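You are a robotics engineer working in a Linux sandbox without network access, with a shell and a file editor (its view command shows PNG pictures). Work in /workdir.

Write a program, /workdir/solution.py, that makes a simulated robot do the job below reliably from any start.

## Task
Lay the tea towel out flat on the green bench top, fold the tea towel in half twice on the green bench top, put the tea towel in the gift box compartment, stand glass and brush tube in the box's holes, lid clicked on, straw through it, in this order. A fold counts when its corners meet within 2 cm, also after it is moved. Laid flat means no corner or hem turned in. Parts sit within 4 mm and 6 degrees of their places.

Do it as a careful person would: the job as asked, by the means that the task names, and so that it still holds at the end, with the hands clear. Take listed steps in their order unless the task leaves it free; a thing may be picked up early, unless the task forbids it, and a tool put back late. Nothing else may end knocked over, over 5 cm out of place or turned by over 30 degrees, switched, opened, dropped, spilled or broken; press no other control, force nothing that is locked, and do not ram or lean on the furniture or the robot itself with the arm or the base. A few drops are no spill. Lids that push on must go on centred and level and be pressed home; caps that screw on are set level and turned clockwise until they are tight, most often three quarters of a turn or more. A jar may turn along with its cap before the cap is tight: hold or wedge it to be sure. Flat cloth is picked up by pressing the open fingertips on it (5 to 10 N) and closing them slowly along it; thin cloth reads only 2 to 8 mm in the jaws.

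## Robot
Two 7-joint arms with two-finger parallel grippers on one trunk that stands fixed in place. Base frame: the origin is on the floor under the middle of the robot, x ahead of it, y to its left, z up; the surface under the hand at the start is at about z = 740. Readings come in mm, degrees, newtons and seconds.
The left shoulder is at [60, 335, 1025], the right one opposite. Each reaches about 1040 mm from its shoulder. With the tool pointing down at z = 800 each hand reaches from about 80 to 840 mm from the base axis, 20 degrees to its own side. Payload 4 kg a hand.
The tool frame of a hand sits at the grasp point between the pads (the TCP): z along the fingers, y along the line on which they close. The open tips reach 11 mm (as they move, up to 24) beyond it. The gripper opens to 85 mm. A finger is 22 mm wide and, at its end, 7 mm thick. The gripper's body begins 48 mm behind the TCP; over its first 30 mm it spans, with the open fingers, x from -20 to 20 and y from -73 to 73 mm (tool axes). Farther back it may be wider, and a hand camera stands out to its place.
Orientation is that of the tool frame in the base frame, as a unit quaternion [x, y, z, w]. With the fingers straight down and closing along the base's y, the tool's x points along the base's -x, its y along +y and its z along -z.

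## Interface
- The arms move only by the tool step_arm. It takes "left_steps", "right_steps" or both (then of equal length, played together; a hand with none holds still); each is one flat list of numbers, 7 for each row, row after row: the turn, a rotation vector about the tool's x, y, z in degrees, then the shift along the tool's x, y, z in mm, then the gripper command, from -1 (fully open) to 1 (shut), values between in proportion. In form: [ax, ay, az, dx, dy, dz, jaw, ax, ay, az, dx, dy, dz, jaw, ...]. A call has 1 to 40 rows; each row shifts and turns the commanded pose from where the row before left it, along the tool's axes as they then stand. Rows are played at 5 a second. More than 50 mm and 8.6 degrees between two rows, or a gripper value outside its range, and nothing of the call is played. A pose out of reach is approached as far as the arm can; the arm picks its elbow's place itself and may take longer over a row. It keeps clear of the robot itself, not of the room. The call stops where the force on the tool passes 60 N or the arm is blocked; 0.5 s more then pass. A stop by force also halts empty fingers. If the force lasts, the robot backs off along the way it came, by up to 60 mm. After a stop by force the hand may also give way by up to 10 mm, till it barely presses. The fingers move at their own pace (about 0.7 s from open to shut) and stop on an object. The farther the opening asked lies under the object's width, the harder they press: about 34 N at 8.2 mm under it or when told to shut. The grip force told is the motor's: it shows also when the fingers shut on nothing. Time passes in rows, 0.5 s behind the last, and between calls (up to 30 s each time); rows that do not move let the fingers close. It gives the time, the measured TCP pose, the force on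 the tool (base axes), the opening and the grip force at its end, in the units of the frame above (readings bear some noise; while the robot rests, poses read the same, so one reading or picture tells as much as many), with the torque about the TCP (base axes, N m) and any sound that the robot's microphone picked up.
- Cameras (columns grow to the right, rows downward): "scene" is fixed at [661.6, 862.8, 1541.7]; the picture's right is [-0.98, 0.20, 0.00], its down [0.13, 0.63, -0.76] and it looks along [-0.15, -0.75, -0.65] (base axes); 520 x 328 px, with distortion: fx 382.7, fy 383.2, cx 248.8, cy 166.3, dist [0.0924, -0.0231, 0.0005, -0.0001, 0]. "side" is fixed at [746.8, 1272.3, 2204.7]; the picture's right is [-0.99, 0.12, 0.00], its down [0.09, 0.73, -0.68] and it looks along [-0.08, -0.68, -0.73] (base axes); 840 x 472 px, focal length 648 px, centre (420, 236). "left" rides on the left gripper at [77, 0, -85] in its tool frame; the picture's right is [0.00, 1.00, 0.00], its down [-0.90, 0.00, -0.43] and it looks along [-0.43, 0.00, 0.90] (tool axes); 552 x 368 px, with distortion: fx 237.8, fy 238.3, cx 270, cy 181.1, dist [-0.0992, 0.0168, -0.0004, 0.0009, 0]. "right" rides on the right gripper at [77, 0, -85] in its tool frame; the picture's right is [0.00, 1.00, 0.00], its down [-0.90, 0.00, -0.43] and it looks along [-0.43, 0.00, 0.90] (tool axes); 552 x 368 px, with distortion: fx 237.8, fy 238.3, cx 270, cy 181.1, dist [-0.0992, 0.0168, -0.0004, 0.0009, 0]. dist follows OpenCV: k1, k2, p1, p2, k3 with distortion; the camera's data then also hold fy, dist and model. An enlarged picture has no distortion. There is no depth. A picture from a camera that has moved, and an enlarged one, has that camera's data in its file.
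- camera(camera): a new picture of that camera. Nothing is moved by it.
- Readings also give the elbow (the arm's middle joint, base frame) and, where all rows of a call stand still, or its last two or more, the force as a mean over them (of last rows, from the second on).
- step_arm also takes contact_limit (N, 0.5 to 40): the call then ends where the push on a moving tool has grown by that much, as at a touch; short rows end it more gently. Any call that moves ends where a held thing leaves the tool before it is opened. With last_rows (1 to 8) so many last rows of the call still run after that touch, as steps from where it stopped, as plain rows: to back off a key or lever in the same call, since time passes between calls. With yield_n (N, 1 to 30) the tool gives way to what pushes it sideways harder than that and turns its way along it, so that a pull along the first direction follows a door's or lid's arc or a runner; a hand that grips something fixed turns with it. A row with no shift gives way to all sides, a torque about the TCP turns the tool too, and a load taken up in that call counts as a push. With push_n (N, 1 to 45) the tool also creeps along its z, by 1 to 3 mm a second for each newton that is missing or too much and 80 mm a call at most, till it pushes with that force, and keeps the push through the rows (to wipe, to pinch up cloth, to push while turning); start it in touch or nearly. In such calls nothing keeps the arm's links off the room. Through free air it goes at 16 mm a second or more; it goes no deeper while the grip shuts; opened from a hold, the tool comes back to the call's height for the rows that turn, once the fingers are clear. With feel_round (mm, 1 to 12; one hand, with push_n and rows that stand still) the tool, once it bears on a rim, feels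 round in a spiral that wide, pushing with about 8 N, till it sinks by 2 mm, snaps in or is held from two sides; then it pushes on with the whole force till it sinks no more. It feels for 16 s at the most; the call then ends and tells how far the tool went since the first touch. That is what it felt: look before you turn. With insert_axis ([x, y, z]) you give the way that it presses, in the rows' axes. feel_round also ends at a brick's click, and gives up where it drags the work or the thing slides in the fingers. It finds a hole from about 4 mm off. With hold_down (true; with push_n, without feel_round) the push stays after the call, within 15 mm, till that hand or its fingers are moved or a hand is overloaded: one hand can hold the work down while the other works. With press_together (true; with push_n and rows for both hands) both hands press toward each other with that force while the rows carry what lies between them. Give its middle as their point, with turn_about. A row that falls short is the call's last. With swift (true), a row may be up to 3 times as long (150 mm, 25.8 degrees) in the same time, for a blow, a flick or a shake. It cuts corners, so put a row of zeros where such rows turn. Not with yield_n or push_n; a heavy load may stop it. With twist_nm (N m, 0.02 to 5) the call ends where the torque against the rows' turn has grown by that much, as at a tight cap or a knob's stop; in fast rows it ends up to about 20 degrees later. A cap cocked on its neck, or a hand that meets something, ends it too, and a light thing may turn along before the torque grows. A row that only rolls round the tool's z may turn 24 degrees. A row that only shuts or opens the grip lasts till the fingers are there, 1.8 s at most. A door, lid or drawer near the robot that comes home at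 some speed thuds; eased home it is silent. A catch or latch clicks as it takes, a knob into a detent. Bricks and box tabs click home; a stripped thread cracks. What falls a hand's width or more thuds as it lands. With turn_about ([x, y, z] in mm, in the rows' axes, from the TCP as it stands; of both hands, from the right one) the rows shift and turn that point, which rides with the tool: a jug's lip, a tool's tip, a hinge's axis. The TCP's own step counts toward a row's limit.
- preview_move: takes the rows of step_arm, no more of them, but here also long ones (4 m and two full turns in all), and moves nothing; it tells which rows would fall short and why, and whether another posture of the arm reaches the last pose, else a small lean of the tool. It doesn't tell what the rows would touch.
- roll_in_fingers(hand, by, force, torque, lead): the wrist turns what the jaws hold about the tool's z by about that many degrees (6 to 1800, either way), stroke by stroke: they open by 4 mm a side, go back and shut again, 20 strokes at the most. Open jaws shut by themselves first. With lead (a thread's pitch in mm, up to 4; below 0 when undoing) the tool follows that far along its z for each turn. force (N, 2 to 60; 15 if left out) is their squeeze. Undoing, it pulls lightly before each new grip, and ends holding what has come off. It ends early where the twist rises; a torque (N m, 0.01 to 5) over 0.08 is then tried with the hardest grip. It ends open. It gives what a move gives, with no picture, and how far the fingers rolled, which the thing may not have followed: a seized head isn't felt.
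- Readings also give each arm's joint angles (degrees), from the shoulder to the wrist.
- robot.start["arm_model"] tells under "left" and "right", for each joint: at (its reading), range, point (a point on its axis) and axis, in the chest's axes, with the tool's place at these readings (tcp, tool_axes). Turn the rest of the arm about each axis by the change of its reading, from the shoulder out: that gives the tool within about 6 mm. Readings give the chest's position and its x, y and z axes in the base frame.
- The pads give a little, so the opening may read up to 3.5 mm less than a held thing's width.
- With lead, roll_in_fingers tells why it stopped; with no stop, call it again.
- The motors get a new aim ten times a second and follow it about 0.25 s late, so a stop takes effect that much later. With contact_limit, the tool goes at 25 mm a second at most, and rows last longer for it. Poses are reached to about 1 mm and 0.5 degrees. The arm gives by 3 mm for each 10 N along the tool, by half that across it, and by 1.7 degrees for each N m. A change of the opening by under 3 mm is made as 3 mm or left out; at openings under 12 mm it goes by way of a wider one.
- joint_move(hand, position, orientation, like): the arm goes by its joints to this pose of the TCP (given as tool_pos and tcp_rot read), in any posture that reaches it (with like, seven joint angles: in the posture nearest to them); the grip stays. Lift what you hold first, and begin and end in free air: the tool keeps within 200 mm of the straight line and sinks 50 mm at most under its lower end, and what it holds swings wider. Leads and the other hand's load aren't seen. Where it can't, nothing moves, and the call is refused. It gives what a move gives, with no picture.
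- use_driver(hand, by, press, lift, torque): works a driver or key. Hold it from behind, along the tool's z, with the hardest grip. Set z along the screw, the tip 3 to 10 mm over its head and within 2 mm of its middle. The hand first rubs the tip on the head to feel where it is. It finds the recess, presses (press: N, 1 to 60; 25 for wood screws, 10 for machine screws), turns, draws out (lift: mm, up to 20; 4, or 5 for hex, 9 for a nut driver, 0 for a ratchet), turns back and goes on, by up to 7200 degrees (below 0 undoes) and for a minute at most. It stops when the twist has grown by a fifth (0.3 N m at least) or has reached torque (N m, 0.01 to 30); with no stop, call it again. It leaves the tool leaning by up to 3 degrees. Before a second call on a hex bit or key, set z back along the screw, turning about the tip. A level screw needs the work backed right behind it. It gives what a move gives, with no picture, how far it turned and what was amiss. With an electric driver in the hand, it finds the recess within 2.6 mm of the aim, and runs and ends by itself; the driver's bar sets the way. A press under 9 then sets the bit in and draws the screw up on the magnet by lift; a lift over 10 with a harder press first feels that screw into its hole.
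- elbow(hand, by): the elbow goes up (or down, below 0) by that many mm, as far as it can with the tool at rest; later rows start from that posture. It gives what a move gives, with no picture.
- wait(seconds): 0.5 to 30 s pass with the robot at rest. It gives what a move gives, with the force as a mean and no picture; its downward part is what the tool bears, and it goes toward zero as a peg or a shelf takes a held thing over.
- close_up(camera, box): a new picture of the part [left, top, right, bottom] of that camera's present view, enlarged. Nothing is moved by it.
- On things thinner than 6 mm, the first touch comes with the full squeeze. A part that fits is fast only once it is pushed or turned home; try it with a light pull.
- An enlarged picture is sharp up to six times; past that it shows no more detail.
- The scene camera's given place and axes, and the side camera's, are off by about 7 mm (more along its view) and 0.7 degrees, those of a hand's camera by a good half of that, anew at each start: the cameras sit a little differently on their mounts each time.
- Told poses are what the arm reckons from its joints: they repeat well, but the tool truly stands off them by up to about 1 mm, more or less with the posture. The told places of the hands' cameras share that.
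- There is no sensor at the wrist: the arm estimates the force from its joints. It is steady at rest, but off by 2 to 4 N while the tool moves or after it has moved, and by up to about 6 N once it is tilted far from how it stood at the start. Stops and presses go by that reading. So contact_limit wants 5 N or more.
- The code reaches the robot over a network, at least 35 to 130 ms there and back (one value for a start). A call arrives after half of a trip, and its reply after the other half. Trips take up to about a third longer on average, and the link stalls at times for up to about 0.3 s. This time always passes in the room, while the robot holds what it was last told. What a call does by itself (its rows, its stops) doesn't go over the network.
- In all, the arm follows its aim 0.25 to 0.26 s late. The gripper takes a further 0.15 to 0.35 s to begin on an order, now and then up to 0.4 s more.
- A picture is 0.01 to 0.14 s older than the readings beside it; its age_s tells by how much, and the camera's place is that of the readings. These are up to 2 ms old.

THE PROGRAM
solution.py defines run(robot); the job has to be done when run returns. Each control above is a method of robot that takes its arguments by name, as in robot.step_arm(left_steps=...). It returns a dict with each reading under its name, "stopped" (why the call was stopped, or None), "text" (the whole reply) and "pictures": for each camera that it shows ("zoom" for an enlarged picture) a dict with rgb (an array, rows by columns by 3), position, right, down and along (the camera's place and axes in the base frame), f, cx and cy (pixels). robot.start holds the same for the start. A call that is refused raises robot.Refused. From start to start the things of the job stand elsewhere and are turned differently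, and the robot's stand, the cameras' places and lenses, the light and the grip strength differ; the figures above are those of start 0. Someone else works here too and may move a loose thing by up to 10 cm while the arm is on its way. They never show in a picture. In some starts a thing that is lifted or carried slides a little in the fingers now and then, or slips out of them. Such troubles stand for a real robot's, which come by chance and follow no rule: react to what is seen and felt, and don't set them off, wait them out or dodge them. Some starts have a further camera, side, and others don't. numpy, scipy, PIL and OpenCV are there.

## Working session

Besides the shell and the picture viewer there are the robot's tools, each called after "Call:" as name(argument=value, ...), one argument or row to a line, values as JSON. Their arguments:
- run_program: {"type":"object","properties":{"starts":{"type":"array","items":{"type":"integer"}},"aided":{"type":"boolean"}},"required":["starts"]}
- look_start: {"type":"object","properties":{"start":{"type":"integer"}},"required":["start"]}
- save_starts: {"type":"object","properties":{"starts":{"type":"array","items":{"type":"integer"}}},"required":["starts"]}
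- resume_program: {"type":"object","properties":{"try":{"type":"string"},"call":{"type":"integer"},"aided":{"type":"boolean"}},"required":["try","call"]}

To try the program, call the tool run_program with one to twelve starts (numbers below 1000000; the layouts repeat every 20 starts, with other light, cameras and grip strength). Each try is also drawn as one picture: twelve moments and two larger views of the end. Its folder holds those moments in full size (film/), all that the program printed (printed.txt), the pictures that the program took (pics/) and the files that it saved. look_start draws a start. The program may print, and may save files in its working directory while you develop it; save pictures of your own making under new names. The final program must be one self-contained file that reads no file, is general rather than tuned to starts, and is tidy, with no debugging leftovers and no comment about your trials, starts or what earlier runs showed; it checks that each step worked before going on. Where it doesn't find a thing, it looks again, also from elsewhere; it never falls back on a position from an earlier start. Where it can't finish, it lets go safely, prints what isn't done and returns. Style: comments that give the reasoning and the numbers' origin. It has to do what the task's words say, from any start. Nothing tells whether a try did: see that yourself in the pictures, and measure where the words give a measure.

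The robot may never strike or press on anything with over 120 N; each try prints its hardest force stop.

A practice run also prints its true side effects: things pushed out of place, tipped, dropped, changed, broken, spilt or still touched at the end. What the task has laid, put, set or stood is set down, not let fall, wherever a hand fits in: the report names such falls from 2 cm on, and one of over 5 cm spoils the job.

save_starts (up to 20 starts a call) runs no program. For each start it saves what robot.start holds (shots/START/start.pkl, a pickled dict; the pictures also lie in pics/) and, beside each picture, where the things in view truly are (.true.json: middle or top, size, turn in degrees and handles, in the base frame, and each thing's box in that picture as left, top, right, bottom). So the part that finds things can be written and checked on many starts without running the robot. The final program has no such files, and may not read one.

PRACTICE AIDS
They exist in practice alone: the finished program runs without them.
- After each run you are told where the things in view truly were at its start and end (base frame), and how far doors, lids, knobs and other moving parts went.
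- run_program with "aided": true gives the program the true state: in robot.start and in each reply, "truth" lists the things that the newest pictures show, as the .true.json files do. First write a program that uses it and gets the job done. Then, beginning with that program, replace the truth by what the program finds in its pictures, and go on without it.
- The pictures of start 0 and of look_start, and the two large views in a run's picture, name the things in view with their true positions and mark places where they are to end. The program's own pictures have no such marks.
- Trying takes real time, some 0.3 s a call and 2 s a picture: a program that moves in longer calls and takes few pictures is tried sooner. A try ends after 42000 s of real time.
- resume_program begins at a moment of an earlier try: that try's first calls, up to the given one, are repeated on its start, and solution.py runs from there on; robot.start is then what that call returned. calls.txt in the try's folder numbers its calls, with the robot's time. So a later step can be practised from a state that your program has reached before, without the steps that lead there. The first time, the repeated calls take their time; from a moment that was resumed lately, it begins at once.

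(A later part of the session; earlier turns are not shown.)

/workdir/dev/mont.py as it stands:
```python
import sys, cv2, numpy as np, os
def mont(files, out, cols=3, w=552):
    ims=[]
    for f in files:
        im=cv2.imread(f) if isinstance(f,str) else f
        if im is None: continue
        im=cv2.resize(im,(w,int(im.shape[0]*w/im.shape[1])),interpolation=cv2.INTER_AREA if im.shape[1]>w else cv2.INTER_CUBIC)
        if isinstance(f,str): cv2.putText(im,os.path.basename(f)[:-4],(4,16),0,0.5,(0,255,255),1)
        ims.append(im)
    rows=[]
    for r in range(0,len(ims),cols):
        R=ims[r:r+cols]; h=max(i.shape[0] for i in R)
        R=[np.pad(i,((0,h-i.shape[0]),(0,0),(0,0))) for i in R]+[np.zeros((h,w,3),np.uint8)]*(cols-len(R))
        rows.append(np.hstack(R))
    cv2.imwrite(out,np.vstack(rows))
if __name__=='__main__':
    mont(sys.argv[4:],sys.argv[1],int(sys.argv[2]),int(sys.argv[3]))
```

Call:
run_program(
  starts=[0,1,2,3,4,5,6,7,8,9,10,11],
  aided=true,
)

```text
start 0: the program ran to its end; ended at 200 s after 89 calls; force stops 6, the hardest at 78 N; side effects: gift box is still touched; gift towel is still touched; picture: runs/010_start0/film.png
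truly, at the start (base frame, mm): tea towel middle [381.0, 438.0, 765.0], its own corners [[478.0, 547.0, 762.0], [465.0, 467.0, 747.0], [316.0, 411.0, 777.0], [357.0, 493.0, 779.0]], 17% lying open; green bench top top [630.0, 230.0, 740.0], turned 90.0 degrees; gift box compartment top [529.0, -76.0, 744.0], turned -94.0 degrees; gift box middle [531.0, -40.0, 760.0], turned -94.0 degrees; gift glass middle [297.0, -28.0, 801.0], turned 91.0 degrees; short steel straw middle [298.0, -98.0, 822.0], turned 91.0 degrees; green brush tube middle [299.0, -154.0, 801.0], turned 91.0 degrees; dark gift lid middle [295.0, 54.0, 753.0], turned 91.0 degrees; narrow parts tray middle [297.0, -46.0, 754.0], turned -89.0 degrees
truly, at the end (base frame, mm): tea towel middle [502.0, 239.0, 765.0], its own corners [[614.0, 248.0, 756.0], [580.0, 238.0, 800.0], [528.0, 184.0, 743.0], [582.0, 188.0, 741.0]], 21% lying open; green bench top top [630.0, 230.0, 740.0], turned 90.0 degrees; gift box compartment top [518.0, -51.0, 744.0], turned -91.0 degrees; gift box middle [519.0, -15.0, 760.0], turned -91.0 degrees; gift glass middle [297.0, -28.0, 801.0], turned 91.0 degrees; short steel straw middle [298.0, -98.0, 822.0], turned 91.0 degrees; green brush tube middle [299.0, -154.0, 801.0], turned 91.0 degrees; dark gift lid middle [295.0, 54.0, 753.0], turned 91.0 degrees; narrow parts tray middle [297.0, -46.0, 754.0], turned -89.0 degrees

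start 1: the program ran to its end; ended at 161 s after 76 calls; force stops 0; side effects: none; picture: runs/010_start1/film.png
truly, at the start (base frame, mm): tea towel middle [424.0, 399.0, 760.0], its own corners [[540.0, 507.0, 751.0], [529.0, 403.0, 754.0], [305.0, 335.0, 741.0], [460.0, 445.0, 791.0]], 23% lying open; green bench top top [630.0, 230.0, 740.0], turned 90.0 degrees; gift box compartment top [624.0, -17.0, 744.0], turned 0.0 degrees; gift box middle [588.0, -17.0, 760.0], turned 0.0 degrees; gift glass middle [314.0, -31.0, 801.0], turned 89.0 degrees; short steel straw middle [313.0, -101.0, 822.0], turned 89.0 degrees; green brush tube middle [312.0, -157.0, 801.0], turned 89.0 degrees; dark gift lid middle [314.0, 51.0, 753.0], turned 89.0 degrees; narrow parts tray middle [313.0, -49.0, 754.0], turned -91.0 degrees
truly, at the end (base frame, mm): tea towel middle [634.0, -7.0, 759.0], its own corners [[706.0, 77.0, 768.0], [734.0, 68.0, 749.0], [686.0, 86.0, 753.0], [693.0, 64.0, 782.0]], 23% lying open; green bench top top [630.0, 230.0, 740.0], turned 90.0 degrees; gift box compartment top [624.0, -17.0, 744.0], turned 0.0 degrees; gift box middle [588.0, -17.0, 760.0], turned 0.0 degrees; gift glass middle [314.0, -31.0, 801.0], turned 89.0 degrees; short steel straw middle [313.0, -101.0, 822.0], turned 89.0 degrees; green brush tube middle [312.0, -157.0, 801.0], turned 89.0 degrees; dark gift lid middle [314.0, 51.0, 753.0], turned 89.0 degrees; narrow parts tray middle [313.0, -49.0, 754.0], turned -91.0 degrees

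start 2: the program ran to its end; ended at 238 s after 108 calls; force stops 0; side effects: none; picture: runs/010_start2/film.png
truly, at the start (base frame, mm): tea towel middle [440.0, 440.0, 765.0], its own corners [[537.0, 543.0, 748.0], [520.0, 448.0, 742.0], [348.0, 357.0, 741.0], [416.0, 488.0, 788.0]], 19% lying open; green bench top top [630.0, 280.0, 740.0], turned 90.0 degrees; gift box compartment top [649.0, 102.0, 744.0], turned 43.0 degrees; gift box middle [623.0, 77.0, 760.0], turned 43.0 degrees; gift glass middle [305.0, 35.0, 801.0], turned 87.0 degrees; short steel straw middle [301.0, -35.0, 822.0], turned 87.0 degrees; green brush tube middle [299.0, -91.0, 801.0], turned 87.0 degrees; dark gift lid middle [309.0, 117.0, 753.0], turned 87.0 degrees; narrow parts tray middle [304.0, 17.0, 754.0], turned -93.0 degrees
truly, at the end (base frame, mm): tea towel middle [657.0, 71.0, 761.0], its own corners [[735.0, 26.0, 745.0], [556.0, 78.0, 773.0], [551.0, 140.0, 757.0], [648.0, 221.0, 764.0]], 27% lying open; green bench top top [630.0, 280.0, 740.0], turned 90.0 degrees; gift box compartment top [650.0, 102.0, 744.0], turned 43.0 degrees; gift box middle [624.0, 78.0, 760.0], turned 43.0 degrees; gift glass middle [305.0, 35.0, 801.0], turned 87.0 degrees; short steel straw middle [301.0, -35.0, 822.0], turned 87.0 degrees; green brush tube middle [299.0, -91.0, 801.0], turned 87.0 degrees; dark gift lid middle [309.0, 117.0, 753.0], turned 87.0 degrees; narrow parts tray middle [304.0, 17.0, 754.0], turned -93.0 degrees

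start 3: the program ran to its end; ended at 215 s after 101 calls; force stops 0; side effects: none; picture: runs/010_start3/film.png
truly, at the start (base frame, mm): tea towel middle [375.0, 412.0, 762.0], its own corners [[497.0, 489.0, 753.0], [481.0, 415.0, 741.0], [270.0, 330.0, 741.0], [430.0, 448.0, 788.0]], 24% lying open; green bench top top [630.0, 230.0, 740.0], turned 90.0 degrees; gift box compartment top [601.0, 103.0, 744.0], turned 103.0 degrees; gift box middle [609.0, 68.0, 760.0], turned 103.0 degrees; gift glass middle [291.0, -44.0, 801.0], turned 90.0 degrees; short steel straw middle [291.0, -114.0, 822.0], turned 90.0 degrees; green brush tube middle [291.0, -170.0, 801.0], turned 90.0 degrees; dark gift lid middle [291.0, 38.0, 753.0], turned 90.0 degrees; narrow parts tray middle [291.0, -62.0, 754.0], turned -90.0 degrees
truly, at the end (base frame, mm): tea towel middle [624.0, 106.0, 764.0], its own corners [[644.0, 46.0, 745.0], [575.0, 61.0, 759.0], [659.0, 245.0, 787.0], [741.0, 35.0, 745.0]], 26% lying open; green bench top top [630.0, 230.0, 740.0], turned 90.0 degrees; gift box compartment top [601.0, 103.0, 744.0], turned 103.0 degrees; gift box middle [609.0, 68.0, 760.0], turned 103.0 degrees; gift glass middle [291.0, -44.0, 801.0], turned 90.0 degrees; short steel straw middle [291.0, -114.0, 822.0], turned 90.0 degrees; green brush tube middle [291.0, -170.0, 801.0], turned 90.0 degrees; dark gift lid middle [291.0, 38.0, 753.0], turned 90.0 degrees; narrow parts tray middle [291.0, -62.0, 754.0], turned -90.0 degrees

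start 4: the program ran to its end; ended at 254 s after 122 calls; force stops 0; side effects: none; picture: runs/010_start4/film.png
truly, at the start (base frame, mm): tea towel middle [502.0, 482.0, 760.0], its own corners [[609.0, 583.0, 765.0], [577.0, 494.0, 743.0], [408.0, 396.0, 741.0], [581.0, 525.0, 775.0]], 22% lying open; green bench top top [680.0, 280.0, 740.0], turned 90.0 degrees; gift box compartment top [653.0, -5.0, 744.0], turned -71.0 degrees; gift box middle [641.0, 29.0, 760.0], turned -71.0 degrees; gift glass middle [366.0, -46.0, 801.0], turned 89.0 degrees; short steel straw middle [365.0, -117.0, 822.0], turned 89.0 degrees; green brush tube middle [364.0, -172.0, 801.0], turned 89.0 degrees; dark gift lid middle [368.0, 35.0, 753.0], turned 89.0 degrees; narrow parts tray middle [366.0, -64.0, 754.0], turned -91.0 degrees
truly, at the end (base frame, mm): tea towel middle [679.0, 20.0, 760.0], its own corners [[760.0, 168.0, 793.0], [738.0, -35.0, 770.0], [779.0, -76.0, 757.0], [777.0, -45.0, 751.0]], 38% lying open; green bench top top [680.0, 280.0, 740.0], turned 90.0 degrees; gift box compartment top [653.0, -5.0, 744.0], turned -71.0 degrees; gift box middle [641.0, 29.0, 760.0], turned -71.0 degrees; gift glass middle [366.0, -46.0, 801.0], turned 89.0 degrees; short steel straw middle [365.0, -117.0, 822.0], turned 89.0 degrees; green brush tube middle [364.0, -172.0, 801.0], turned 89.0 degrees; dark gift lid middle [368.0, 35.0, 753.0], turned 89.0 degrees; narrow parts tray middle [366.0, -64.0, 754.0], turned -91.0 degrees

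start 5: the program ran to its end; ended at 158 s after 83 calls; force stops 2, the hardest at 76 N; side effects: none; picture: runs/010_start5/film.png
truly, at the start (base frame, mm): tea towel middle [401.0, 485.0, 760.0], its own corners [[481.0, 603.0, 755.0], [504.0, 536.0, 747.0], [357.0, 334.0, 741.0], [393.0, 563.0, 741.0]], 23% lying open; green bench top top [630.0, 280.0, 740.0], turned 90.0 degrees; gift box compartment top [575.0, -30.0, 744.0], turned -92.0 degrees; gift box middle [576.0, 6.0, 760.0], turned -92.0 degrees; gift glass middle [306.0, -34.0, 801.0], turned 86.0 degrees; short steel straw middle [301.0, -104.0, 822.0], turned 86.0 degrees; green brush tube middle [297.0, -160.0, 801.0], turned 86.0 degrees; dark gift lid middle [312.0, 47.0, 753.0], turned 86.0 degrees; narrow parts tray middle [305.0, -52.0, 754.0], turned -94.0 degrees
truly, at the end (base frame, mm): tea towel middle [393.0, 402.0, 743.0], its own corners [[284.0, 638.0, 741.0], [563.0, 587.0, 742.0], [481.0, 162.0, 753.0], [330.0, 229.0, 748.0]], 83% lying open; green bench top top [630.0, 280.0, 740.0], turned 90.0 degrees; gift box compartment top [575.0, -30.0, 744.0], turned -92.0 degrees; gift box middle [576.0, 6.0, 760.0], turned -92.0 degrees; gift glass middle [306.0, -34.0, 801.0], turned 86.0 degrees; short steel straw middle [301.0, -104.0, 822.0], turned 86.0 degrees; green brush tube middle [297.0, -160.0, 801.0], turned 86.0 degrees; dark gift lid middle [312.0, 47.0, 753.0], turned 86.0 degrees; narrow parts tray middle [305.0, -52.0, 754.0], turned -94.0 degrees

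start 6: the program ran to its end; ended at 161 s after 76 calls; force stops 0; side effects: none; picture: runs/010_start6/film.png
truly, at the start (base frame, mm): tea towel middle [412.0, 457.0, 762.0], its own corners [[502.0, 554.0, 743.0], [498.0, 468.0, 741.0], [312.0, 367.0, 741.0], [459.0, 485.0, 771.0]], 22% lying open; green bench top top [630.0, 280.0, 740.0], turned 90.0 degrees; gift box compartment top [581.0, 8.0, 744.0], turned -64.0 degrees; gift box middle [565.0, 40.0, 760.0], turned -64.0 degrees; gift glass middle [302.0, -25.0, 801.0], turned 91.0 degrees; short steel straw middle [303.0, -95.0, 822.0], turned 91.0 degrees; green brush tube middle [303.0, -151.0, 801.0], turned 91.0 degrees; dark gift lid middle [301.0, 57.0, 753.0], turned 91.0 degrees; narrow parts tray middle [302.0, -43.0, 754.0], turned -89.0 degrees
truly, at the end (base frame, mm): tea towel middle [575.0, 13.0, 759.0], its own corners [[700.0, -32.0, 768.0], [536.0, 56.0, 751.0], [495.0, 66.0, 745.0], [679.0, 39.0, 752.0]], 24% lying open; green bench top top [630.0, 280.0, 740.0], turned 90.0 degrees; gift box compartment top [581.0, 8.0, 744.0], turned -64.0 degrees; gift box middle [565.0, 40.0, 760.0], turned -64.0 degrees; gift glass middle [302.0, -25.0, 801.0], turned 91.0 degrees; short steel straw middle [303.0, -95.0, 822.0], turned 91.0 degrees; green brush tube middle [303.0, -151.0, 801.0], turned 91.0 degrees; dark gift lid middle [301.0, 57.0, 753.0], turned 91.0 degrees; narrow parts tray middle [302.0, -43.0, 754.0], turned -89.0 degrees

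start 7: the program ran to its end; ended at 202 s after 92 calls; force stops 0; side effects: none; picture: runs/010_start7/film.png
truly, at the start (base frame, mm): tea towel middle [439.0, 398.0, 762.0], its own corners [[551.0, 497.0, 757.0], [521.0, 408.0, 741.0], [362.0, 295.0, 741.0], [399.0, 457.0, 781.0]], 20% lying open; green bench top top [630.0, 230.0, 740.0], turned 90.0 degrees; gift box compartment top [587.0, -70.0, 744.0], turned -82.0 degrees; gift box middle [582.0, -35.0, 760.0], turned -82.0 degrees; gift glass middle [300.0, -34.0, 801.0], turned 89.0 degrees; short steel straw middle [299.0, -104.0, 822.0], turned 89.0 degrees; green brush tube middle [297.0, -160.0, 801.0], turned 89.0 degrees; dark gift lid middle [302.0, 48.0, 753.0], turned 89.0 degrees; narrow parts tray middle [300.0, -52.0, 754.0], turned -91.0 degrees
truly, at the end (base frame, mm): tea towel middle [605.0, -82.0, 756.0], its own corners [[702.0, -141.0, 750.0], [691.0, -142.0, 783.0], [687.0, -156.0, 785.0], [695.0, -139.0, 777.0]], 21% lying open; green bench top top [630.0, 230.0, 740.0], turned 90.0 degrees; gift box compartment top [587.0, -71.0, 744.0], turned -82.0 degrees; gift box middle [582.0, -36.0, 760.0], turned -82.0 degrees; gift glass middle [300.0, -34.0, 801.0], turned 89.0 degrees; short steel straw middle [299.0, -104.0, 822.0], turned 89.0 degrees; green brush tube middle [297.0, -160.0, 801.0], turned 89.0 degrees; dark gift lid middle [302.0, 48.0, 753.0], turned 89.0 degrees; narrow parts tray middle [300.0, -52.0, 754.0], turned -91.0 degrees

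start 8: the program ran to its end; ended at 166 s after 76 calls; force stops 0; side effects: gift towel is still touched; picture: runs/010_start8/film.png
truly, at the start (base frame, mm): tea towel middle [455.0, 444.0, 768.0], its own corners [[553.0, 548.0, 760.0], [540.0, 455.0, 747.0], [389.0, 351.0, 741.0], [433.0, 521.0, 775.0]], 18% lying open; green bench top top [630.0, 230.0, 740.0], turned 90.0 degrees; gift box compartment top [709.0, 21.0, 744.0], turned 11.0 degrees; gift box middle [674.0, 14.0, 760.0], turned 11.0 degrees; gift glass middle [317.0, -59.0, 801.0], turned 91.0 degrees; short steel straw middle [318.0, -129.0, 822.0], turned 91.0 degrees; green brush tube middle [319.0, -185.0, 801.0], turned 91.0 degrees; dark gift lid middle [315.0, 23.0, 753.0], turned 91.0 degrees; narrow parts tray middle [317.0, -77.0, 754.0], turned -89.0 degrees
truly, at the end (base frame, mm): tea towel middle [493.0, 315.0, 754.0], its own corners [[442.0, 236.0, 760.0], [608.0, 249.0, 741.0], [608.0, 378.0, 741.0], [574.0, 309.0, 799.0]], 27% lying open; green bench top top [630.0, 230.0, 740.0], turned 90.0 degrees; gift box compartment top [709.0, 21.0, 744.0], turned 11.0 degrees; gift box middle [674.0, 14.0, 760.0], turned 11.0 degrees; gift glass middle [317.0, -59.0, 801.0], turned 91.0 degrees; short steel straw middle [318.0, -129.0, 822.0], turned 91.0 degrees; green brush tube middle [319.0, -185.0, 801.0], turned 91.0 degrees; dark gift lid middle [315.0, 23.0, 753.0], turned 91.0 degrees; narrow parts tray middle [317.0, -77.0, 754.0], turned -89.0 degrees

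start 9: the program ran to its end; ended at 166 s after 78 calls; force stops 0; side effects: gift towel is still touched; picture: runs/010_start9/film.png
truly, at the start (base frame, mm): tea towel middle [489.0, 417.0, 761.0], its own corners [[629.0, 481.0, 751.0], [611.0, 406.0, 741.0], [372.0, 345.0, 741.0], [468.0, 497.0, 754.0]], 23% lying open; green bench top top [630.0, 230.0, 740.0], turned 90.0 degrees; gift box compartment top [547.0, 77.0, 744.0], turned 93.0 degrees; gift box middle [549.0, 41.0, 760.0], turned 93.0 degrees; gift glass middle [324.0, -96.0, 801.0], turned 90.0 degrees; short steel straw middle [325.0, -166.0, 822.0], turned 90.0 degrees; green brush tube middle [325.0, -222.0, 801.0], turned 90.0 degrees; dark gift lid middle [324.0, -14.0, 753.0], turned 90.0 degrees; narrow parts tray middle [324.0, -114.0, 754.0], turned -90.0 degrees
truly, at the end (base frame, mm): tea towel middle [656.0, 348.0, 899.0], its own corners [[726.0, 351.0, 1043.0], [710.0, 382.0, 801.0], [703.0, 415.0, 797.0], [705.0, 350.0, 1042.0]], 13% lying open; green bench top top [630.0, 230.0, 740.0], turned 90.0 degrees; gift box compartment top [547.0, 77.0, 744.0], turned 93.0 degrees; gift box middle [549.0, 41.0, 760.0], turned 93.0 degrees; gift glass middle [324.0, -96.0, 801.0], turned 90.0 degrees; short steel straw middle [325.0, -166.0, 822.0], turned 90.0 degrees; green brush tube middle [325.0, -222.0, 801.0], turned 90.0 degrees; dark gift lid middle [324.0, -14.0, 753.0], turned 90.0 degrees

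start 10: the program ran to its end; ended at 160 s after 76 calls; force stops 0; side effects: none; picture: runs/010_start10/film.png
truly, at the start (base frame, mm): tea towel middle [373.0, 376.0, 764.0], its own corners [[433.0, 502.0, 755.0], [477.0, 387.0, 741.0], [287.0, 290.0, 741.0], [412.0, 370.0, 763.0]], 21% lying open; green bench top top [630.0, 230.0, 740.0], turned 90.0 degrees; gift box compartment top [537.0, -181.0, 744.0], turned -94.0 degrees; gift box middle [539.0, -145.0, 760.0], turned -94.0 degrees; gift glass middle [303.0, -33.0, 801.0], turned 92.0 degrees; short steel straw middle [305.0, -103.0, 822.0], turned 92.0 degrees; green brush tube middle [307.0, -158.0, 801.0], turned 92.0 degrees; dark gift lid middle [300.0, 49.0, 753.0], turned 92.0 degrees; narrow parts tray middle [303.0, -51.0, 754.0], turned -88.0 degrees
truly, at the end (base frame, mm): tea towel middle [534.0, -194.0, 758.0], its own corners [[631.0, -252.0, 745.0], [616.0, -267.0, 745.0], [608.0, -237.0, 745.0], [636.0, -246.0, 755.0]], 23% lying open; green bench top top [630.0, 230.0, 740.0], turned 90.0 degrees; gift box compartment top [537.0, -181.0, 744.0], turned -94.0 degrees; gift box middle [539.0, -145.0, 760.0], turned -94.0 degrees; gift glass middle [303.0, -33.0, 801.0], turned 92.0 degrees; short steel straw middle [305.0, -103.0, 822.0], turned 92.0 degrees; green brush tube middle [307.0, -158.0, 801.0], turned 92.0 degrees; dark gift lid middle [300.0, 49.0, 753.0], turned 92.0 degrees; narrow parts tray middle [303.0, -51.0, 754.0], turned -88.0 degrees

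start 11: the program ran to its end; ended at 257 s after 123 calls; force stops 0; side effects: none; picture: runs/010_start11/film.png
truly, at the start (base frame, mm): tea towel middle [402.0, 439.0, 764.0], its own corners [[496.0, 541.0, 749.0], [497.0, 487.0, 749.0], [367.0, 382.0, 820.0], [454.0, 518.0, 778.0]], 20% lying open; green bench top top [630.0, 230.0, 740.0], turned 90.0 degrees; gift box compartment top [594.0, 78.0, 744.0], turned 114.0 degrees; gift box middle [609.0, 45.0, 760.0], turned 114.0 degrees; gift glass middle [300.0, -78.0, 801.0], turned 92.0 degrees; short steel straw middle [302.0, -148.0, 822.0], turned 92.0 degrees; green brush tube middle [305.0, -204.0, 801.0], turned 92.0 degrees; dark gift lid middle [297.0, 4.0, 753.0], turned 92.0 degrees; narrow parts tray middle [300.0, -96.0, 754.0], turned -88.0 degrees
truly, at the end (base frame, mm): tea towel middle [608.0, 56.0, 758.0], its own corners [[691.0, 49.0, 745.0], [718.0, 32.0, 754.0], [746.0, 32.0, 759.0], [668.0, 87.0, 747.0]], 22% lying open; green bench top top [630.0, 230.0, 740.0], turned 90.0 degrees; gift box compartment top [594.0, 78.0, 744.0], turned 114.0 degrees; gift box middle [609.0, 45.0, 760.0], turned 114.0 degrees; gift glass middle [300.0, -78.0, 801.0], turned 92.0 degrees; short steel straw middle [302.0, -148.0, 822.0], turned 92.0 degrees; green brush tube middle [305.0, -204.0, 801.0], turned 92.0 degrees; dark gift lid middle [297.0, 4.0, 753.0], turned 92.0 degrees; narrow parts tray middle [300.0, -96.0, 754.0], turned -88.0 degrees
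```

```bash
cd /workdir; for i in 0 1 2 3 4 5 6 7 8 9 10 11; do echo "== $i"; grep -E "^(layout|LONG|FLAT|FOLD|FIX|BOX|LOST|y0)|MISS|STOP|SHORT" runs/010_start$i/log.txt | cut -c1-190; done
```

```text
== 0
layout 0 {'W': 58, 'ins': 23, 'press': 2.4, 'rel': 'soft', 'more': 20, 'drag': 90, 'conv': 8, 'end': 'par', 'cend': 'perp', 'side': 17, 'drop': 3, 'k2': (24, 60), 'k3': (25, 80), 'fix1': Tru
y0 190
LONG 430.1
LONG 440.3
FLAT True
FOLD1 [[-43, 18], [-28, -3]]
FOLD2 in hem frame [[183, -5], [135, 105], [-239, -22]] max 240
  SHORT right 28.0 , 23.2, 57.0, 36.4] | right_elbow: [343.2, -136.2, 1267.9] | left joints allow a turn about the tool's z of: [250.0, -200.0] | right joints allow a turn about the tool's z
  STOP stopped in row 4 (right hand): the force on the tool passed its limit at 69 N (the readings are from after the stop); th
  STOP stopped in row 3 (right hand): the held thing left the tool; the commanded pose is now the measured one
  STOP stopped in row 8 (right hand): the force on the tool passed its limit at 61 N (the readings are from after the stop); th
  STOP stopped in row 12 (right hand): the held thing left the tool; the commanded pose is now the measured one
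PINCH carry left MISS W 80 lean [0, 0] F 2.8 w 3.6 12.5 Fxy [0.6, 0.2] dt 3.5
PINCH carry right MISS W 80 lean [1, 1] F 6.0 w 20.7 24.2 Fxy [1.9, -3.5] dt 3.5
  SHORT right 22.7 .0, -129.8, 1270.1] | left joints allow a turn about the tool's z of: [250.0, -200.0] | right joints allow a turn about the tool's z of: [260.0, -160.0] | chest position: 
  STOP stopped in row 4 (right hand): the force on the tool passed its limit at 69 N (the readings are from after the stop); th
  SHORT right 35.2 .0, -131.0, 1271.2] | left joints allow a turn about the tool's z of: [250.0, -200.0] | right joints allow a turn about the tool's z of: [260.0, -160.0] | chest position: 
  STOP stopped in row 2 (right hand): the force on the tool passed its limit at 70 N (the readings are from after the stop); th
PINCH carry left MISS W 84 lean [0, 0] F 9.6 w 76.3 3.9 Fxy [1.0, -0.1] dt 0.8
PINCH carry right MISS W 84 lean [1, 1] F 57.3 w 76.0 5.9 Fxy [1.5, -2.2] dt 0.8
  SHORT right 24.0 .1, -128.0, 1271.1] | left joints allow a turn about the tool's z of: [250.0, -200.0] | right joints allow a turn about the tool's z of: [260.0, -160.0] | chest position: 
  STOP stopped in row 4 (right hand): the force on the tool passed its limit at 78 N (the readings are from after the stop); th
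  SHORT right 25.7 .9, -126.0, 1272.0] | left joints allow a turn about the tool's z of: [250.0, -200.0] | right joints allow a turn about the tool's z of: [260.0, -160.0] | chest position: 
  STOP stopped in row 5 (right hand): the force on the tool passed its limit at 66 N (the readings are from after the stop); th
  STOP stopped in row 13 (right hand): the held thing left the tool; the commanded pose is now the measured one
PINCH carry left MISS W 84 lean [0, 0] F 1.6 w 6.8 17.3 Fxy [0.1, -1.3] dt 3.7
PINCH carry right MISS W 84 lean [0, 0] F 4.0 w 0.0 25.4 Fxy [-0.4, -1.2] dt 3.7
LOST no grip carry
== 1
layout 1 {'W': 58, 'ins': 23, 'press': 2.4, 'rel': 'soft', 'more': 20, 'drag': 90, 'conv': 8, 'end': 'par', 'cend': 'perp', 'side': 26, 'drop': 3, 'k2': (24, 60), 'k3': (31, 84), 'fix1': Fal
y0 190
LONG 520.0
FLAT True
FOLD1 [[-31, 8], [-12, -20]]
FOLD2 in hem frame [[-10, 15], [39, 74], [-31, -40]] max 83
BOX in hem frame [[-13, 13], [18, 48], [-9, -20]] max 52
== 2
layout 2 {'W': 58, 'ins': 23, 'press': 2.4, 'rel': 'soft', 'more': 20, 'drag': 90, 'conv': 8, 'end': 'par', 'cend': 'perp', 'side': 17, 'drop': 9, 'k2': (24, 60), 'k3': (20, 70), 'fix1': Fal
y0 340.3
LONG 398.1
LONG 464.2
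FLAT False
FOLD1 [[-20, 2], [-5, -14]]
FOLD2 in hem frame [[-16, 6], [4, 3], [-8, -11]] max 32
BOX in hem frame [[-49, 39], [-202, 69], [209, 57]] max 216
== 3
layout 3 {'W': 58, 'ins': 23, 'press': 2.4, 'rel': 'soft', 'more': 20, 'drag': 90, 'conv': 8, 'end': 'par', 'cend': 'perp', 'side': 26, 'drop': 9, 'k2': (24, 60), 'k3': (25, 80), 'fix1': Tru
y0 301.8
LONG 488.3
FLAT False
FOLD1 [[-7, -6], [-18, -7]]
FIX1 [[-9, -7], [-12, -7]] asked [18.0, 7.0] top [23.0, 3.0] low [17.0, 3.0]
FOLD2 in hem frame [[85, -9], [191, 78], [-175, -30]] max 206
BOX in hem frame [[92, -33], [123, 160], [-59, -191]] max 229
== 4
layout 4 {'W': 58, 'ins': 23, 'press': 2.4, 'rel': 'soft', 'more': 20, 'drag': 90, 'conv': 8, 'end': 'par', 'cend': 'perp', 'side': 17, 'drop': 3, 'k2': (26, 74), 'k3': (31, 84), 'fix1': Tru
y0 273.0
LONG 453.4
LONG 482.1
PINCH edge right MISS W 52 lean [2, 18] F 4.9 w 0.0 27.3 Fxy [1.0, 0.8] dt 2.7
PINCH edge right MISS W 52 lean [3, 17] F 5.4 w 0.0 27.5 Fxy [1.4, 2.0] dt 3.1
FLAT False
  STOP stopped in row 10 (left hand): the held thing left the tool; the commanded pose is now the measured one
PINCH f1 left MISS W 52 lean [1, 2] F 7.2 w 9.2 1.5 Fxy [-1.3, -1.9] dt 2.7
PINCH f1 right MISS W 52 lean [1, 4] F 5.7 w 4.0 34.5 Fxy [1.5, 1.6] dt 2.7
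FOLD1 [[-10, 68], [-28, -15]]
PINCH f2 right MISS W 74 lean [0, 0] F 7.5 w 0.8 33.2 Fxy [0.8, 1.9] dt 3.0
FOLD2 in hem frame [[-12, 68], [-2, -5], [-17, -42]] max 69
BOX in hem frame [[-25, 52], [53, 207], [-61, -237]] max 247
== 5
layout 5 {'W': 58, 'ins': 23, 'press': 2.4, 'rel': 'soft', 'more': 20, 'drag': 90, 'conv': 8, 'end': 'par', 'cend': 'perp', 'side': 26, 'drop': 3, 'k2': (26, 74), 'k3': (20, 70), 'fix1': Fal
y0 216.0
LONG 490.8
  STOP stopped in row 10 (left hand): the held thing left the tool; the commanded pose is now the measured one
PINCH edge left MISS W 52 lean [2, 0] F 4.4 w 2.3 34.6 Fxy [0.2, -1.3] dt 2.5
PINCH edge right MISS W 52 lean [1, 9] F 7.1 w 2.3 34.5 Fxy [-0.2, -0.7] dt 2.5
PINCH edge left MISS W 60 lean [2, 0] F 7.9 w 0.0 26.0 Fxy [0.1, 0.6] dt 2.8
FLAT False
  SHORT left 140.1 m would meet the other arm; short by 9.0 mm and 3.0 degrees) | left joints allow a turn about the tool's z of: [190.0, -90.0] | right joints allow a turn about the tool's 
  SHORT right 104.0 m would meet the other arm; short by 9.0 mm and 3.0 degrees) | left joints allow a turn about the tool's z of: [190.0, -90.0] | right joints allow a turn about the tool's
  STOP stopped in row 1 (left hand): the arm was blocked (hand on the other arm); the commanded pose is now the measured one
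  SHORT left 132.4 uld meet the other arm; short by 11.0 mm and 3.0 degrees) | left joints allow a turn about the tool's z of: [240.0, -80.0] | right joints allow a turn about the tool's z o
  SHORT right 95.2 uld meet the other arm; short by 11.0 mm and 3.0 degrees) | left joints allow a turn about the tool's z of: [240.0, -80.0] | right joints allow a turn about the tool's z o
  STOP stopped in row 2 (left hand): the arm was blocked (hand on the other arm); the commanded pose is now the measured one
  SHORT left 68.4 m would meet the other arm; short by 19.0 mm and 2.0 degrees) | left joints allow a turn about the tool's z of: [20.0, 0.0] | right joints allow a turn about the tool's z o
  SHORT right 63.4 m would meet the other arm; short by 19.0 mm and 2.0 degrees) | left joints allow a turn about the tool's z of: [20.0, 0.0] | right joints allow a turn about the tool's z 
PINCH f1 left MISS W 52 lean [3, -3] F 0.7 w 47.7 0.1 Fxy [-3.9, 16.3] dt 3.6
PINCH f1 right MISS W 52 lean [1, 6] F 0.8 w 47.7 0.1 Fxy [1.6, -15.7] dt 3.6
  STOP stopped in row 1 (left hand): the arm was blocked (hand on the other arm); the commanded pose is now the measured one
  STOP stopped in row 2 (left hand): the arm was blocked (arm near the other arm); the commanded pose is now the measured one
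  STOP stopped in row 2 (left hand): the arm was blocked (hand on the other arm); the commanded pose is now the measured one
  SHORT left 68.7 0, 73.3, 0.4, 47.9, -81.7] | right_elbow: [252.9, -58.1, 1281.1] | left joints allow a turn about the tool's z of: [40.0, 0.0] | right joints allow a turn about the tool's 
  SHORT right 50.9 0, 73.3, 0.4, 47.9, -81.7] | right_elbow: [252.9, -58.1, 1281.1] | left joints allow a turn about the tool's z of: [40.0, 0.0] | right joints allow a turn about the tool's
  STOP stopped in row 1 (left hand): the arm was blocked (hand on the other arm); the commanded pose is now the measured one
PINCH f1 left MISS W 60 lean [2, -4] F 3.2 w 54.4 0.0 Fxy [-0.1, 0.1] dt 0.7
PINCH f1 right MISS W 60 lean [1, 7] F -2.7 w 56.1 1.1 Fxy [0.0, 0.7] dt 0.7
  SHORT left 54.6 would meet the other arm; short by 10.0 mm and 1.0 degrees) | left joints allow a turn about the tool's z of: [70.0, 0.0] | right joints allow a turn about the tool's z of:
  SHORT right 51.4 would meet the other arm; short by 10.0 mm and 1.0 degrees) | left joints allow a turn about the tool's z of: [70.0, 0.0] | right joints allow a turn about the tool's z of
  STOP stopped in row 1 (left hand): the arm was blocked (hand on the other arm); the commanded pose is now the measured one
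  SHORT left 55.0  meet the other arm; short by 7.0 mm and 1.0 degrees) | left joints allow a turn about the tool's z of: [80.0, 0.0] | right joints allow a turn about the tool's z of: [120.
  SHORT right 54.1  meet the other arm; short by 7.0 mm and 1.0 degrees) | left joints allow a turn about the tool's z of: [80.0, 0.0] | right joints allow a turn about the tool's z of: [120
  STOP stopped in row 5 (left hand): the force on the tool passed its limit at 65 N (the readings are from after the stop) (han
  STOP stopped in row 3 (left hand): the force on the tool passed its limit at 76 N (the readings are from after the stop) (han
PINCH f1 left MISS W 68 lean [2, -10] F 3.8 w 58.0 0.0 Fxy [-0.5, 1.2] dt 1.3
PINCH f1 right MISS W 68 lean [-1, 5] F -2.2 w 57.5 0.1 Fxy [-1.7, -1.4] dt 1.3
LOST no grip f1
== 6
layout 6 {'W': 58, 'ins': 23, 'press': 2.4, 'rel': 'soft', 'more': 20, 'drag': 90, 'conv': 8, 'end': 'par', 'cend': 'perp', 'side': 17, 'drop': 9, 'k2': (26, 74), 'k3': (25, 80), 'fix1': Fal
y0 293.4
LONG 464.5
FLAT True
FOLD1 [[-31, 8], [-20, 1]]
FOLD2 in hem frame [[-19, 0], [7, 23], [-12, 3]] max 48
BOX in hem frame [[12, 73], [-32, 27], [141, -178]] max 228
== 7
layout 7 {'W': 58, 'ins': 23, 'press': 2.4, 'rel': 'soft', 'more': 20, 'drag': 90, 'conv': 8, 'end': 'par', 'cend': 'perp', 'side': 26, 'drop': 9, 'k2': (26, 74), 'k3': (31, 84), 'fix1': Tru
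y0 190
LONG 447.0
LONG 403.2
FLAT True
FOLD1 [[-26, 13], [-1, -11]]
FIX1 [[-15, 6], [0, -10]] asked [26.0, -13.0] top [39.0, -15.0] low [28.0, -8.0]
FOLD2 in hem frame [[-10, 21], [-2, 11], [-9, -16]] max 26
FIX2 in hem frame [[1, 24], [6, 10], [-16, -27]] max 35
BOX in hem frame [[6, 13], [7, -3], [-17, -13]] max 40
== 8
layout 8 {'W': 58, 'ins': 23, 'press': 2.4, 'rel': 'soft', 'more': 20, 'drag': 90, 'conv': 8, 'end': 'par', 'cend': 'perp', 'side': 17, 'drop': 3, 'k2': (24, 60), 'k3': (20, 70), 'fix1': Tru
y0 240.0
LONG 518.6
FLAT True
FOLD1 [[-29, 1], [1, -18]]
FIX1 [[-26, -5], [5, -18]] asked [29.0, -1.0] top [33.0, -4.0] low [30.0, 2.0]
FOLD2 in hem frame [[166, -46], [104, 99], [-230, 17]] max 231
PINCH carry right MISS W 70 lean [0, 0] F 5.3 w 0.0 20.6 Fxy [-0.1, -0.3] dt 3.3
PINCH carry right MISS W 78 lean [0, 0] F 5.1 w 0.0 22.7 Fxy [-0.5, 0.0] dt 3.1
PINCH carry right MISS W 84 lean [0, 0] F 6.0 w 0.0 21.3 Fxy [-0.1, -1.4] dt 3.2
LOST no grip carry
== 9
layout 9 {'W': 58, 'ins': 23, 'press': 2.4, 'rel': 'soft', 'more': 20, 'drag': 90, 'conv': 8, 'end': 'par', 'cend': 'perp', 'side': 26, 'drop': 3, 'k2': (24, 60), 'k3': (25, 80), 'fix1': Fal
y0 253.4
LONG 514.8
FLAT True
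FOLD1 [[-32, 5], [2, -3]]
  STOP stopped in row 12 (right hand): the held thing left the tool; the commanded pose is now the measured one
LOST stopped in row 12 (right hand): the held thing left the tool; the commanded pose is now the measured one
== 10
layout 10 {'W': 58, 'ins': 23, 'press': 2.4, 'rel': 'soft', 'more': 20, 'drag': 90, 'conv': 8, 'end': 'par', 'cend': 'perp', 'side': 17, 'drop': 9, 'k2': (24, 60), 'k3': (31, 84), 'fix1': Fa
y0 190
LONG 513.5
FLAT True
FOLD1 [[-18, 27], [-4, -12]]
FOLD2 in hem frame [[-1, 12], [32, 37], [-18, -31]] max 48
BOX in hem frame [[5, 6], [-10, 29], [24, -13]] max 31
== 11
layout 11 {'W': 58, 'ins': 23, 'press': 2.4, 'rel': 'soft', 'more': 20, 'drag': 90, 'conv': 8, 'end': 'par', 'cend': 'perp', 'side': 26, 'drop': 9, 'k2': (24, 60), 'k3': (20, 70), 'fix1': Tr
y0 296.0
LONG 458.1
LONG 439.9
  STOP stopped in row 8 (right hand): the held thing left the tool; the commanded pose is now the measured one
PINCH tip right MISS W 58 lean [31, 30] F 2.0 w 2.0 31.8 Fxy [0.7, -1.2] dt 1.9
PINCH edge left MISS W 52 lean [-2, 0] F 9.7 w 0.0 25.6 Fxy [-1.8, -0.9] dt 2.7
  STOP stopped in row 6 (left hand): the held thing left the tool; the commanded pose is now the measured one
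PINCH edge left MISS W 60 lean [-2, 0] F 8.6 w 2.3 31.5 Fxy [-0.7, -2.2] dt 2.2
FLAT False
FOLD1 [[-6, 9], [-24, -12]]
FIX1 [[-6, 9], [-13, -24]] asked [24.0, 12.0] top [34.0, -6.0] low [23.0, 6.0]
FOLD2 in hem frame [[-15, 9], [-1, 27], [24, -74]] max 81
BOX in hem frame [[-26, 11], [6, -44], [43, -38]] max 96
```

```bash
cd /workdir; ls runs/010_start1; cat runs/010_start1/log.txt | cut -c1-260
```

```text
calls.txt
film
film.png
log.txt
pics
printed.txt
s01_heap.jpg
s01_heap.json
s02_hang0.jpg
s03_tip.jpg
s04_diag.jpg
s04_diag.json
s05_hang.jpg
s06_laid.jpg
s07_pass1.jpg
s07_pass1.json
s08_held.jpg
s09_hang.jpg
s10_laid.jpg
s11_pass2.jpg
s11_pass2.json
s12_f1_held.jpg
s13_f1_hang.jpg
s14_f1_near.jpg
s15_f1_over.jpg
s16_fold1.jpg
s16_fold1.json
s17_f2_held.jpg
s18_f2_hang.jpg
s19_f2_near.jpg
s20_f2_over.jpg
s21_fold2.jpg
s21_fold2.json
s22_c_held.jpg
s23_c_hang.jpg
s24_c_over.jpg
s25_box.jpg
s25_box.json
solution.py
layout 1 {'W': 58, 'ins': 23, 'press': 2.4, 'rel': 'soft', 'more': 20, 'drag': 90, 'conv': 8, 'end': 'par', 'cend': 'perp', 'side': 26, 'drop': 3, 'k2': (24, 60), 'k3': (31, 84), 'fix1': False, 'fix2': True}
y0 190
heap t 5.2 real 18
   towel [[540, 507, 751], [529, 403, 754], [305, 335, 741], [460, 445, 791]] open 0.23 top 795.0 sides [104, 234, 196, 108] diag 291 88
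PINCH first left OK W 58 lean [0, 0] F 7.1 w 2.2 21.6 Fxy [0.0, -1.2] dt 2.7
   hang0 [[373, 216, 1309], [325, 187, 1056], [277, 193, 847], [396, 234, 958]] tips [[372, 195, 1289], [399, -20, 1039]]
   tip [[733, 767, 794], [559, 559, 742], [382, 387, 741], [559, 488, 741]] tips [[728, 753, 770], [388, 251, 935]]
LONG 520.0
PINCH tip right OK W 58 lean [12, 13] F 5.3 w 2.5 5.1 Fxy [0.5, 0.2] dt 2.6
diag [(2.2, 22.1, [-0.1, -2.1], -63), (2.5, 5.6, [-0.3, -0.2], 34)]
release soft 2.8
diag t 40.2 real 480
   towel [[303, 705, 745], [552, 553, 745], [326, 189, 758], [524, 359, 760]] open 0.6 top 764.0 sides [291, 428, 260, 410] diag 516 196
PINCH third left OK W 52 lean [-2, 1] F 6.9 w 2.9 8.9 Fxy [0.1, -1.9] dt 2.7
curtain [(2.9, 9.3, [0.3, -1.6], -36), (2.5, 4.5, [-0.2, -1.1], 41)]
   hang [[313, 639, 809], [333, 622, 1071], [339, 201, 1068], [338, 217, 823]] tips [[331, 597, 1066], [330, 218, 1066]]
laid [(2.9, 8.9, [-0.9, -1.2], -59), (2.5, 5.0, [-1.2, -0.6], 57)]
   laid [[462, 647, 741], [722, 622, 760], [729, 203, 762], [464, 213, 741]] tips [[719, 596, 754], [721, 220, 761]]
release soft 3.6
pass1 t 61.6 real 781
   towel [[463, 647, 741], [751, 623, 745], [739, 204, 745], [463, 214, 741]] open 0.96 top 758.0 sides [289, 419, 276, 433] diag 521 500
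PINCH edge left OK W 52 lean [2, 0] F 8.9 w 2.5 22.4 Fxy [-0.6, -0.7] dt 3.1
PINCH edge right OK W 52 lean [2, 0] F 6.3 w 2.5 21.5 Fxy [0.5, 1.8] dt 3.1
   held [[504, 642, 764], [752, 626, 744], [744, 201, 743], [503, 218, 765]] tips [[505, 620, 765], [504, 240, 764]]
D 378.9
curtain [(2.5, 21.9, [0.0, -1.4], -62), (2.9, 22.2, [-0.3, -1.5], 35)]
   hang [[728, 618, 1072], [743, 613, 812], [786, 187, 821], [732, 199, 1063]] tips [[729, 596, 1070], [730, 218, 1071]]
laid [(2.5, 22.2, [0.1, -1.3], -24), (2.5, 21.9, [1.6, -0.6], 2)]
   laid [[309, 618, 754], [569, 617, 742], [569, 181, 741], [310, 198, 758]] tips [[310, 596, 754], [310, 220, 756]]
release soft 2.9
pass2 t 85.3 real 959
   towel [[286, 615, 741], [569, 617, 742], [569, 181, 741], [294, 195, 741]] open 0.98 top 759.0 sides [283, 436, 275, 420] diag 518 503
FLAT True
PINCH f1 left OK W 52 lean [0, 2] F 9.9 w 2.9 3.0 Fxy [-0.2, 0.2] dt 2.7
PINCH f1 right OK W 52 lean [0, 2] F 4.8 w 2.9 2.8 Fxy [0.2, -0.2] dt 2.7
   f1_held [[284, 618, 741], [577, 608, 742], [565, 223, 765], [300, 228, 769]] tips [[545, 224, 764], [323, 236, 766]]
hang [(2.9, 3.2, [0.1, -1.7], -77), (2.9, 2.9, [-0.8, 0.3], 35)]
   f1_hang [[691, 179, 795], [670, 425, 773], [686, 464, 1174], [694, 205, 1175]] tips [[685, 444, 1175], [685, 229, 1179]]
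   f1_near [[575, 138, 742], [621, 432, 745], [494, 463, 777], [503, 202, 784]] tips [[495, 443, 779], [494, 226, 780]]
placed [(2.9, 3.5, [-1.8, -1.1], -70), (2.9, 2.7, [-1.1, 0.0], 26)]
   f1_over [[596, 135, 742], [621, 432, 745], [585, 422, 755], [553, 154, 763]] tips [[582, 401, 758], [547, 179, 759]]
release soft 2.8
fold1 t 113.1 real 1237
   towel [[598, 139, 742], [622, 436, 745], [610, 416, 743], [567, 147, 742]] open 0.49 top 772.0 sides [297, 23, 272, 32] diag 277 294
FOLD1 [[-31, 8], [-12, -20]]
PINCH f2 left OK W 60 lean [0, 0] F 10.8 w 3.2 4.7 Fxy [0.5, -1.6] dt 2.6
PINCH f2 right OK W 60 lean [0, 0] F 6.9 w 1.4 22.1 Fxy [0.9, -0.2] dt 2.6
   f2_held [[586, 134, 762], [628, 410, 743], [616, 394, 743], [571, 148, 766]] tips [[560, 164, 765], [396, 183, 766]]
hang [(3.6, 4.8, [-2.2, -3.0], -17), (1.4, 22.2, [0.2, -0.1], 49)]
   f2_hang [[746, 304, 1062], [727, 313, 782], [698, 349, 814], [730, 294, 1052]] tips [[712, 291, 1047], [622, 159, 1049]]
   f2_near [[605, 386, 784], [647, 368, 741], [612, 444, 743], [588, 395, 783]] tips [[569, 392, 781], [477, 261, 781]]
placed [(3.6, 5.5, [-2.5, -3.0], -12), (1.4, 21.7, [0.3, 0.7], 37)]
   f2_over [[640, 392, 760], [663, 366, 741], [627, 444, 743], [622, 396, 762]] tips [[603, 394, 759], [508, 257, 762]]
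release soft 2.8
fold2 t 135.1 real 1406
   towel [[642, 398, 745], [665, 372, 742], [627, 446, 744], [624, 399, 748]] open 0.28 top 793.0 sides [34, 83, 47, 18] diag 50 49
FOLD2 in hem frame [[-10, 15], [39, 74], [-31, -40]] max 83
PINCH carry left OK W 84 lean [0, 0] F 8.6 w 6.1 7.4 Fxy [-2.2, -3.3] dt 3.2
PINCH carry right OK W 84 lean [-2, 10] F 7.6 w 3.6 6.7 Fxy [2.5, 2.0] dt 3.2
   c_held [[629, 390, 784], [643, 368, 747], [625, 393, 750], [612, 389, 793]] tips [[602, 389, 763], [516, 267, 765]]
   c_hang [[562, 72, 976], [583, 62, 927], [552, 78, 943], [548, 61, 985]] tips [[541, 56, 954], [538, -89, 956]]
hang [(5.0, 22.0, [-0.1, -0.1], -79), (3.6, 6.3, [-0.5, -0.1], 90)]
   c_over [[704, 74, 786], [726, 63, 745], [691, 83, 758], [690, 63, 794]] tips [[683, 58, 764], [682, -93, 763]]
release soft 2.8
box t 160.5 real 1654
   towel [[706, 77, 768], [734, 68, 749], [686, 86, 753], [693, 64, 782]] open 0.23 top 798.0 sides [35, 51, 37, 23] diag 26 52
BOX in hem frame [[-13, 13], [18, 48], [-9, -20]] max 52
```

```bash
cd /workdir; python3 dev/mont.py v/m.png 4 450 $(for i in 1 6 7 8 9 10; do ls runs/010_start$i/s*_pass*.jpg | tail -1;  ls runs/010_start$i/s*_fold1.jpg; done)
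```

```text
(no output)
```

View /workdir/v/m.png

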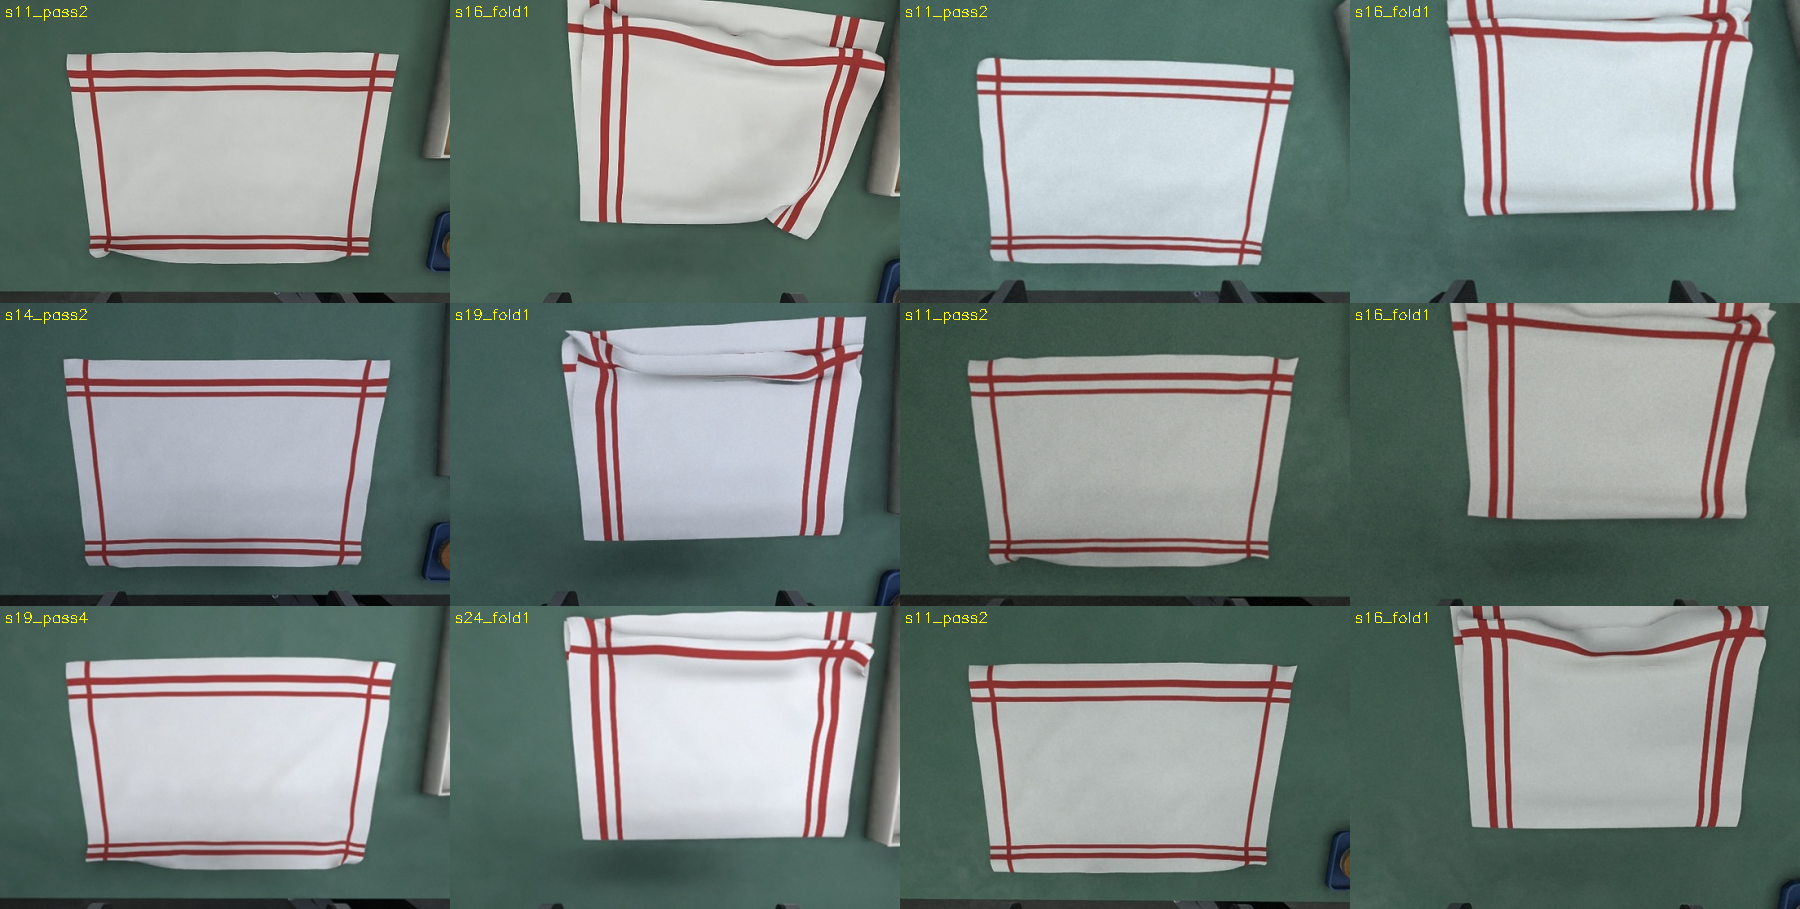

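```bash
cd /workdir; python3 dev/mont.py v/m.png 6 330 $(for i in 2 3 4 5 11; do ls runs/010_start$i/s*_heap.jpg runs/010_start$i/s*_diag.jpg runs/010_start$i/s*_pass*.jpg | sort; done)
```

```text
(no output)
```

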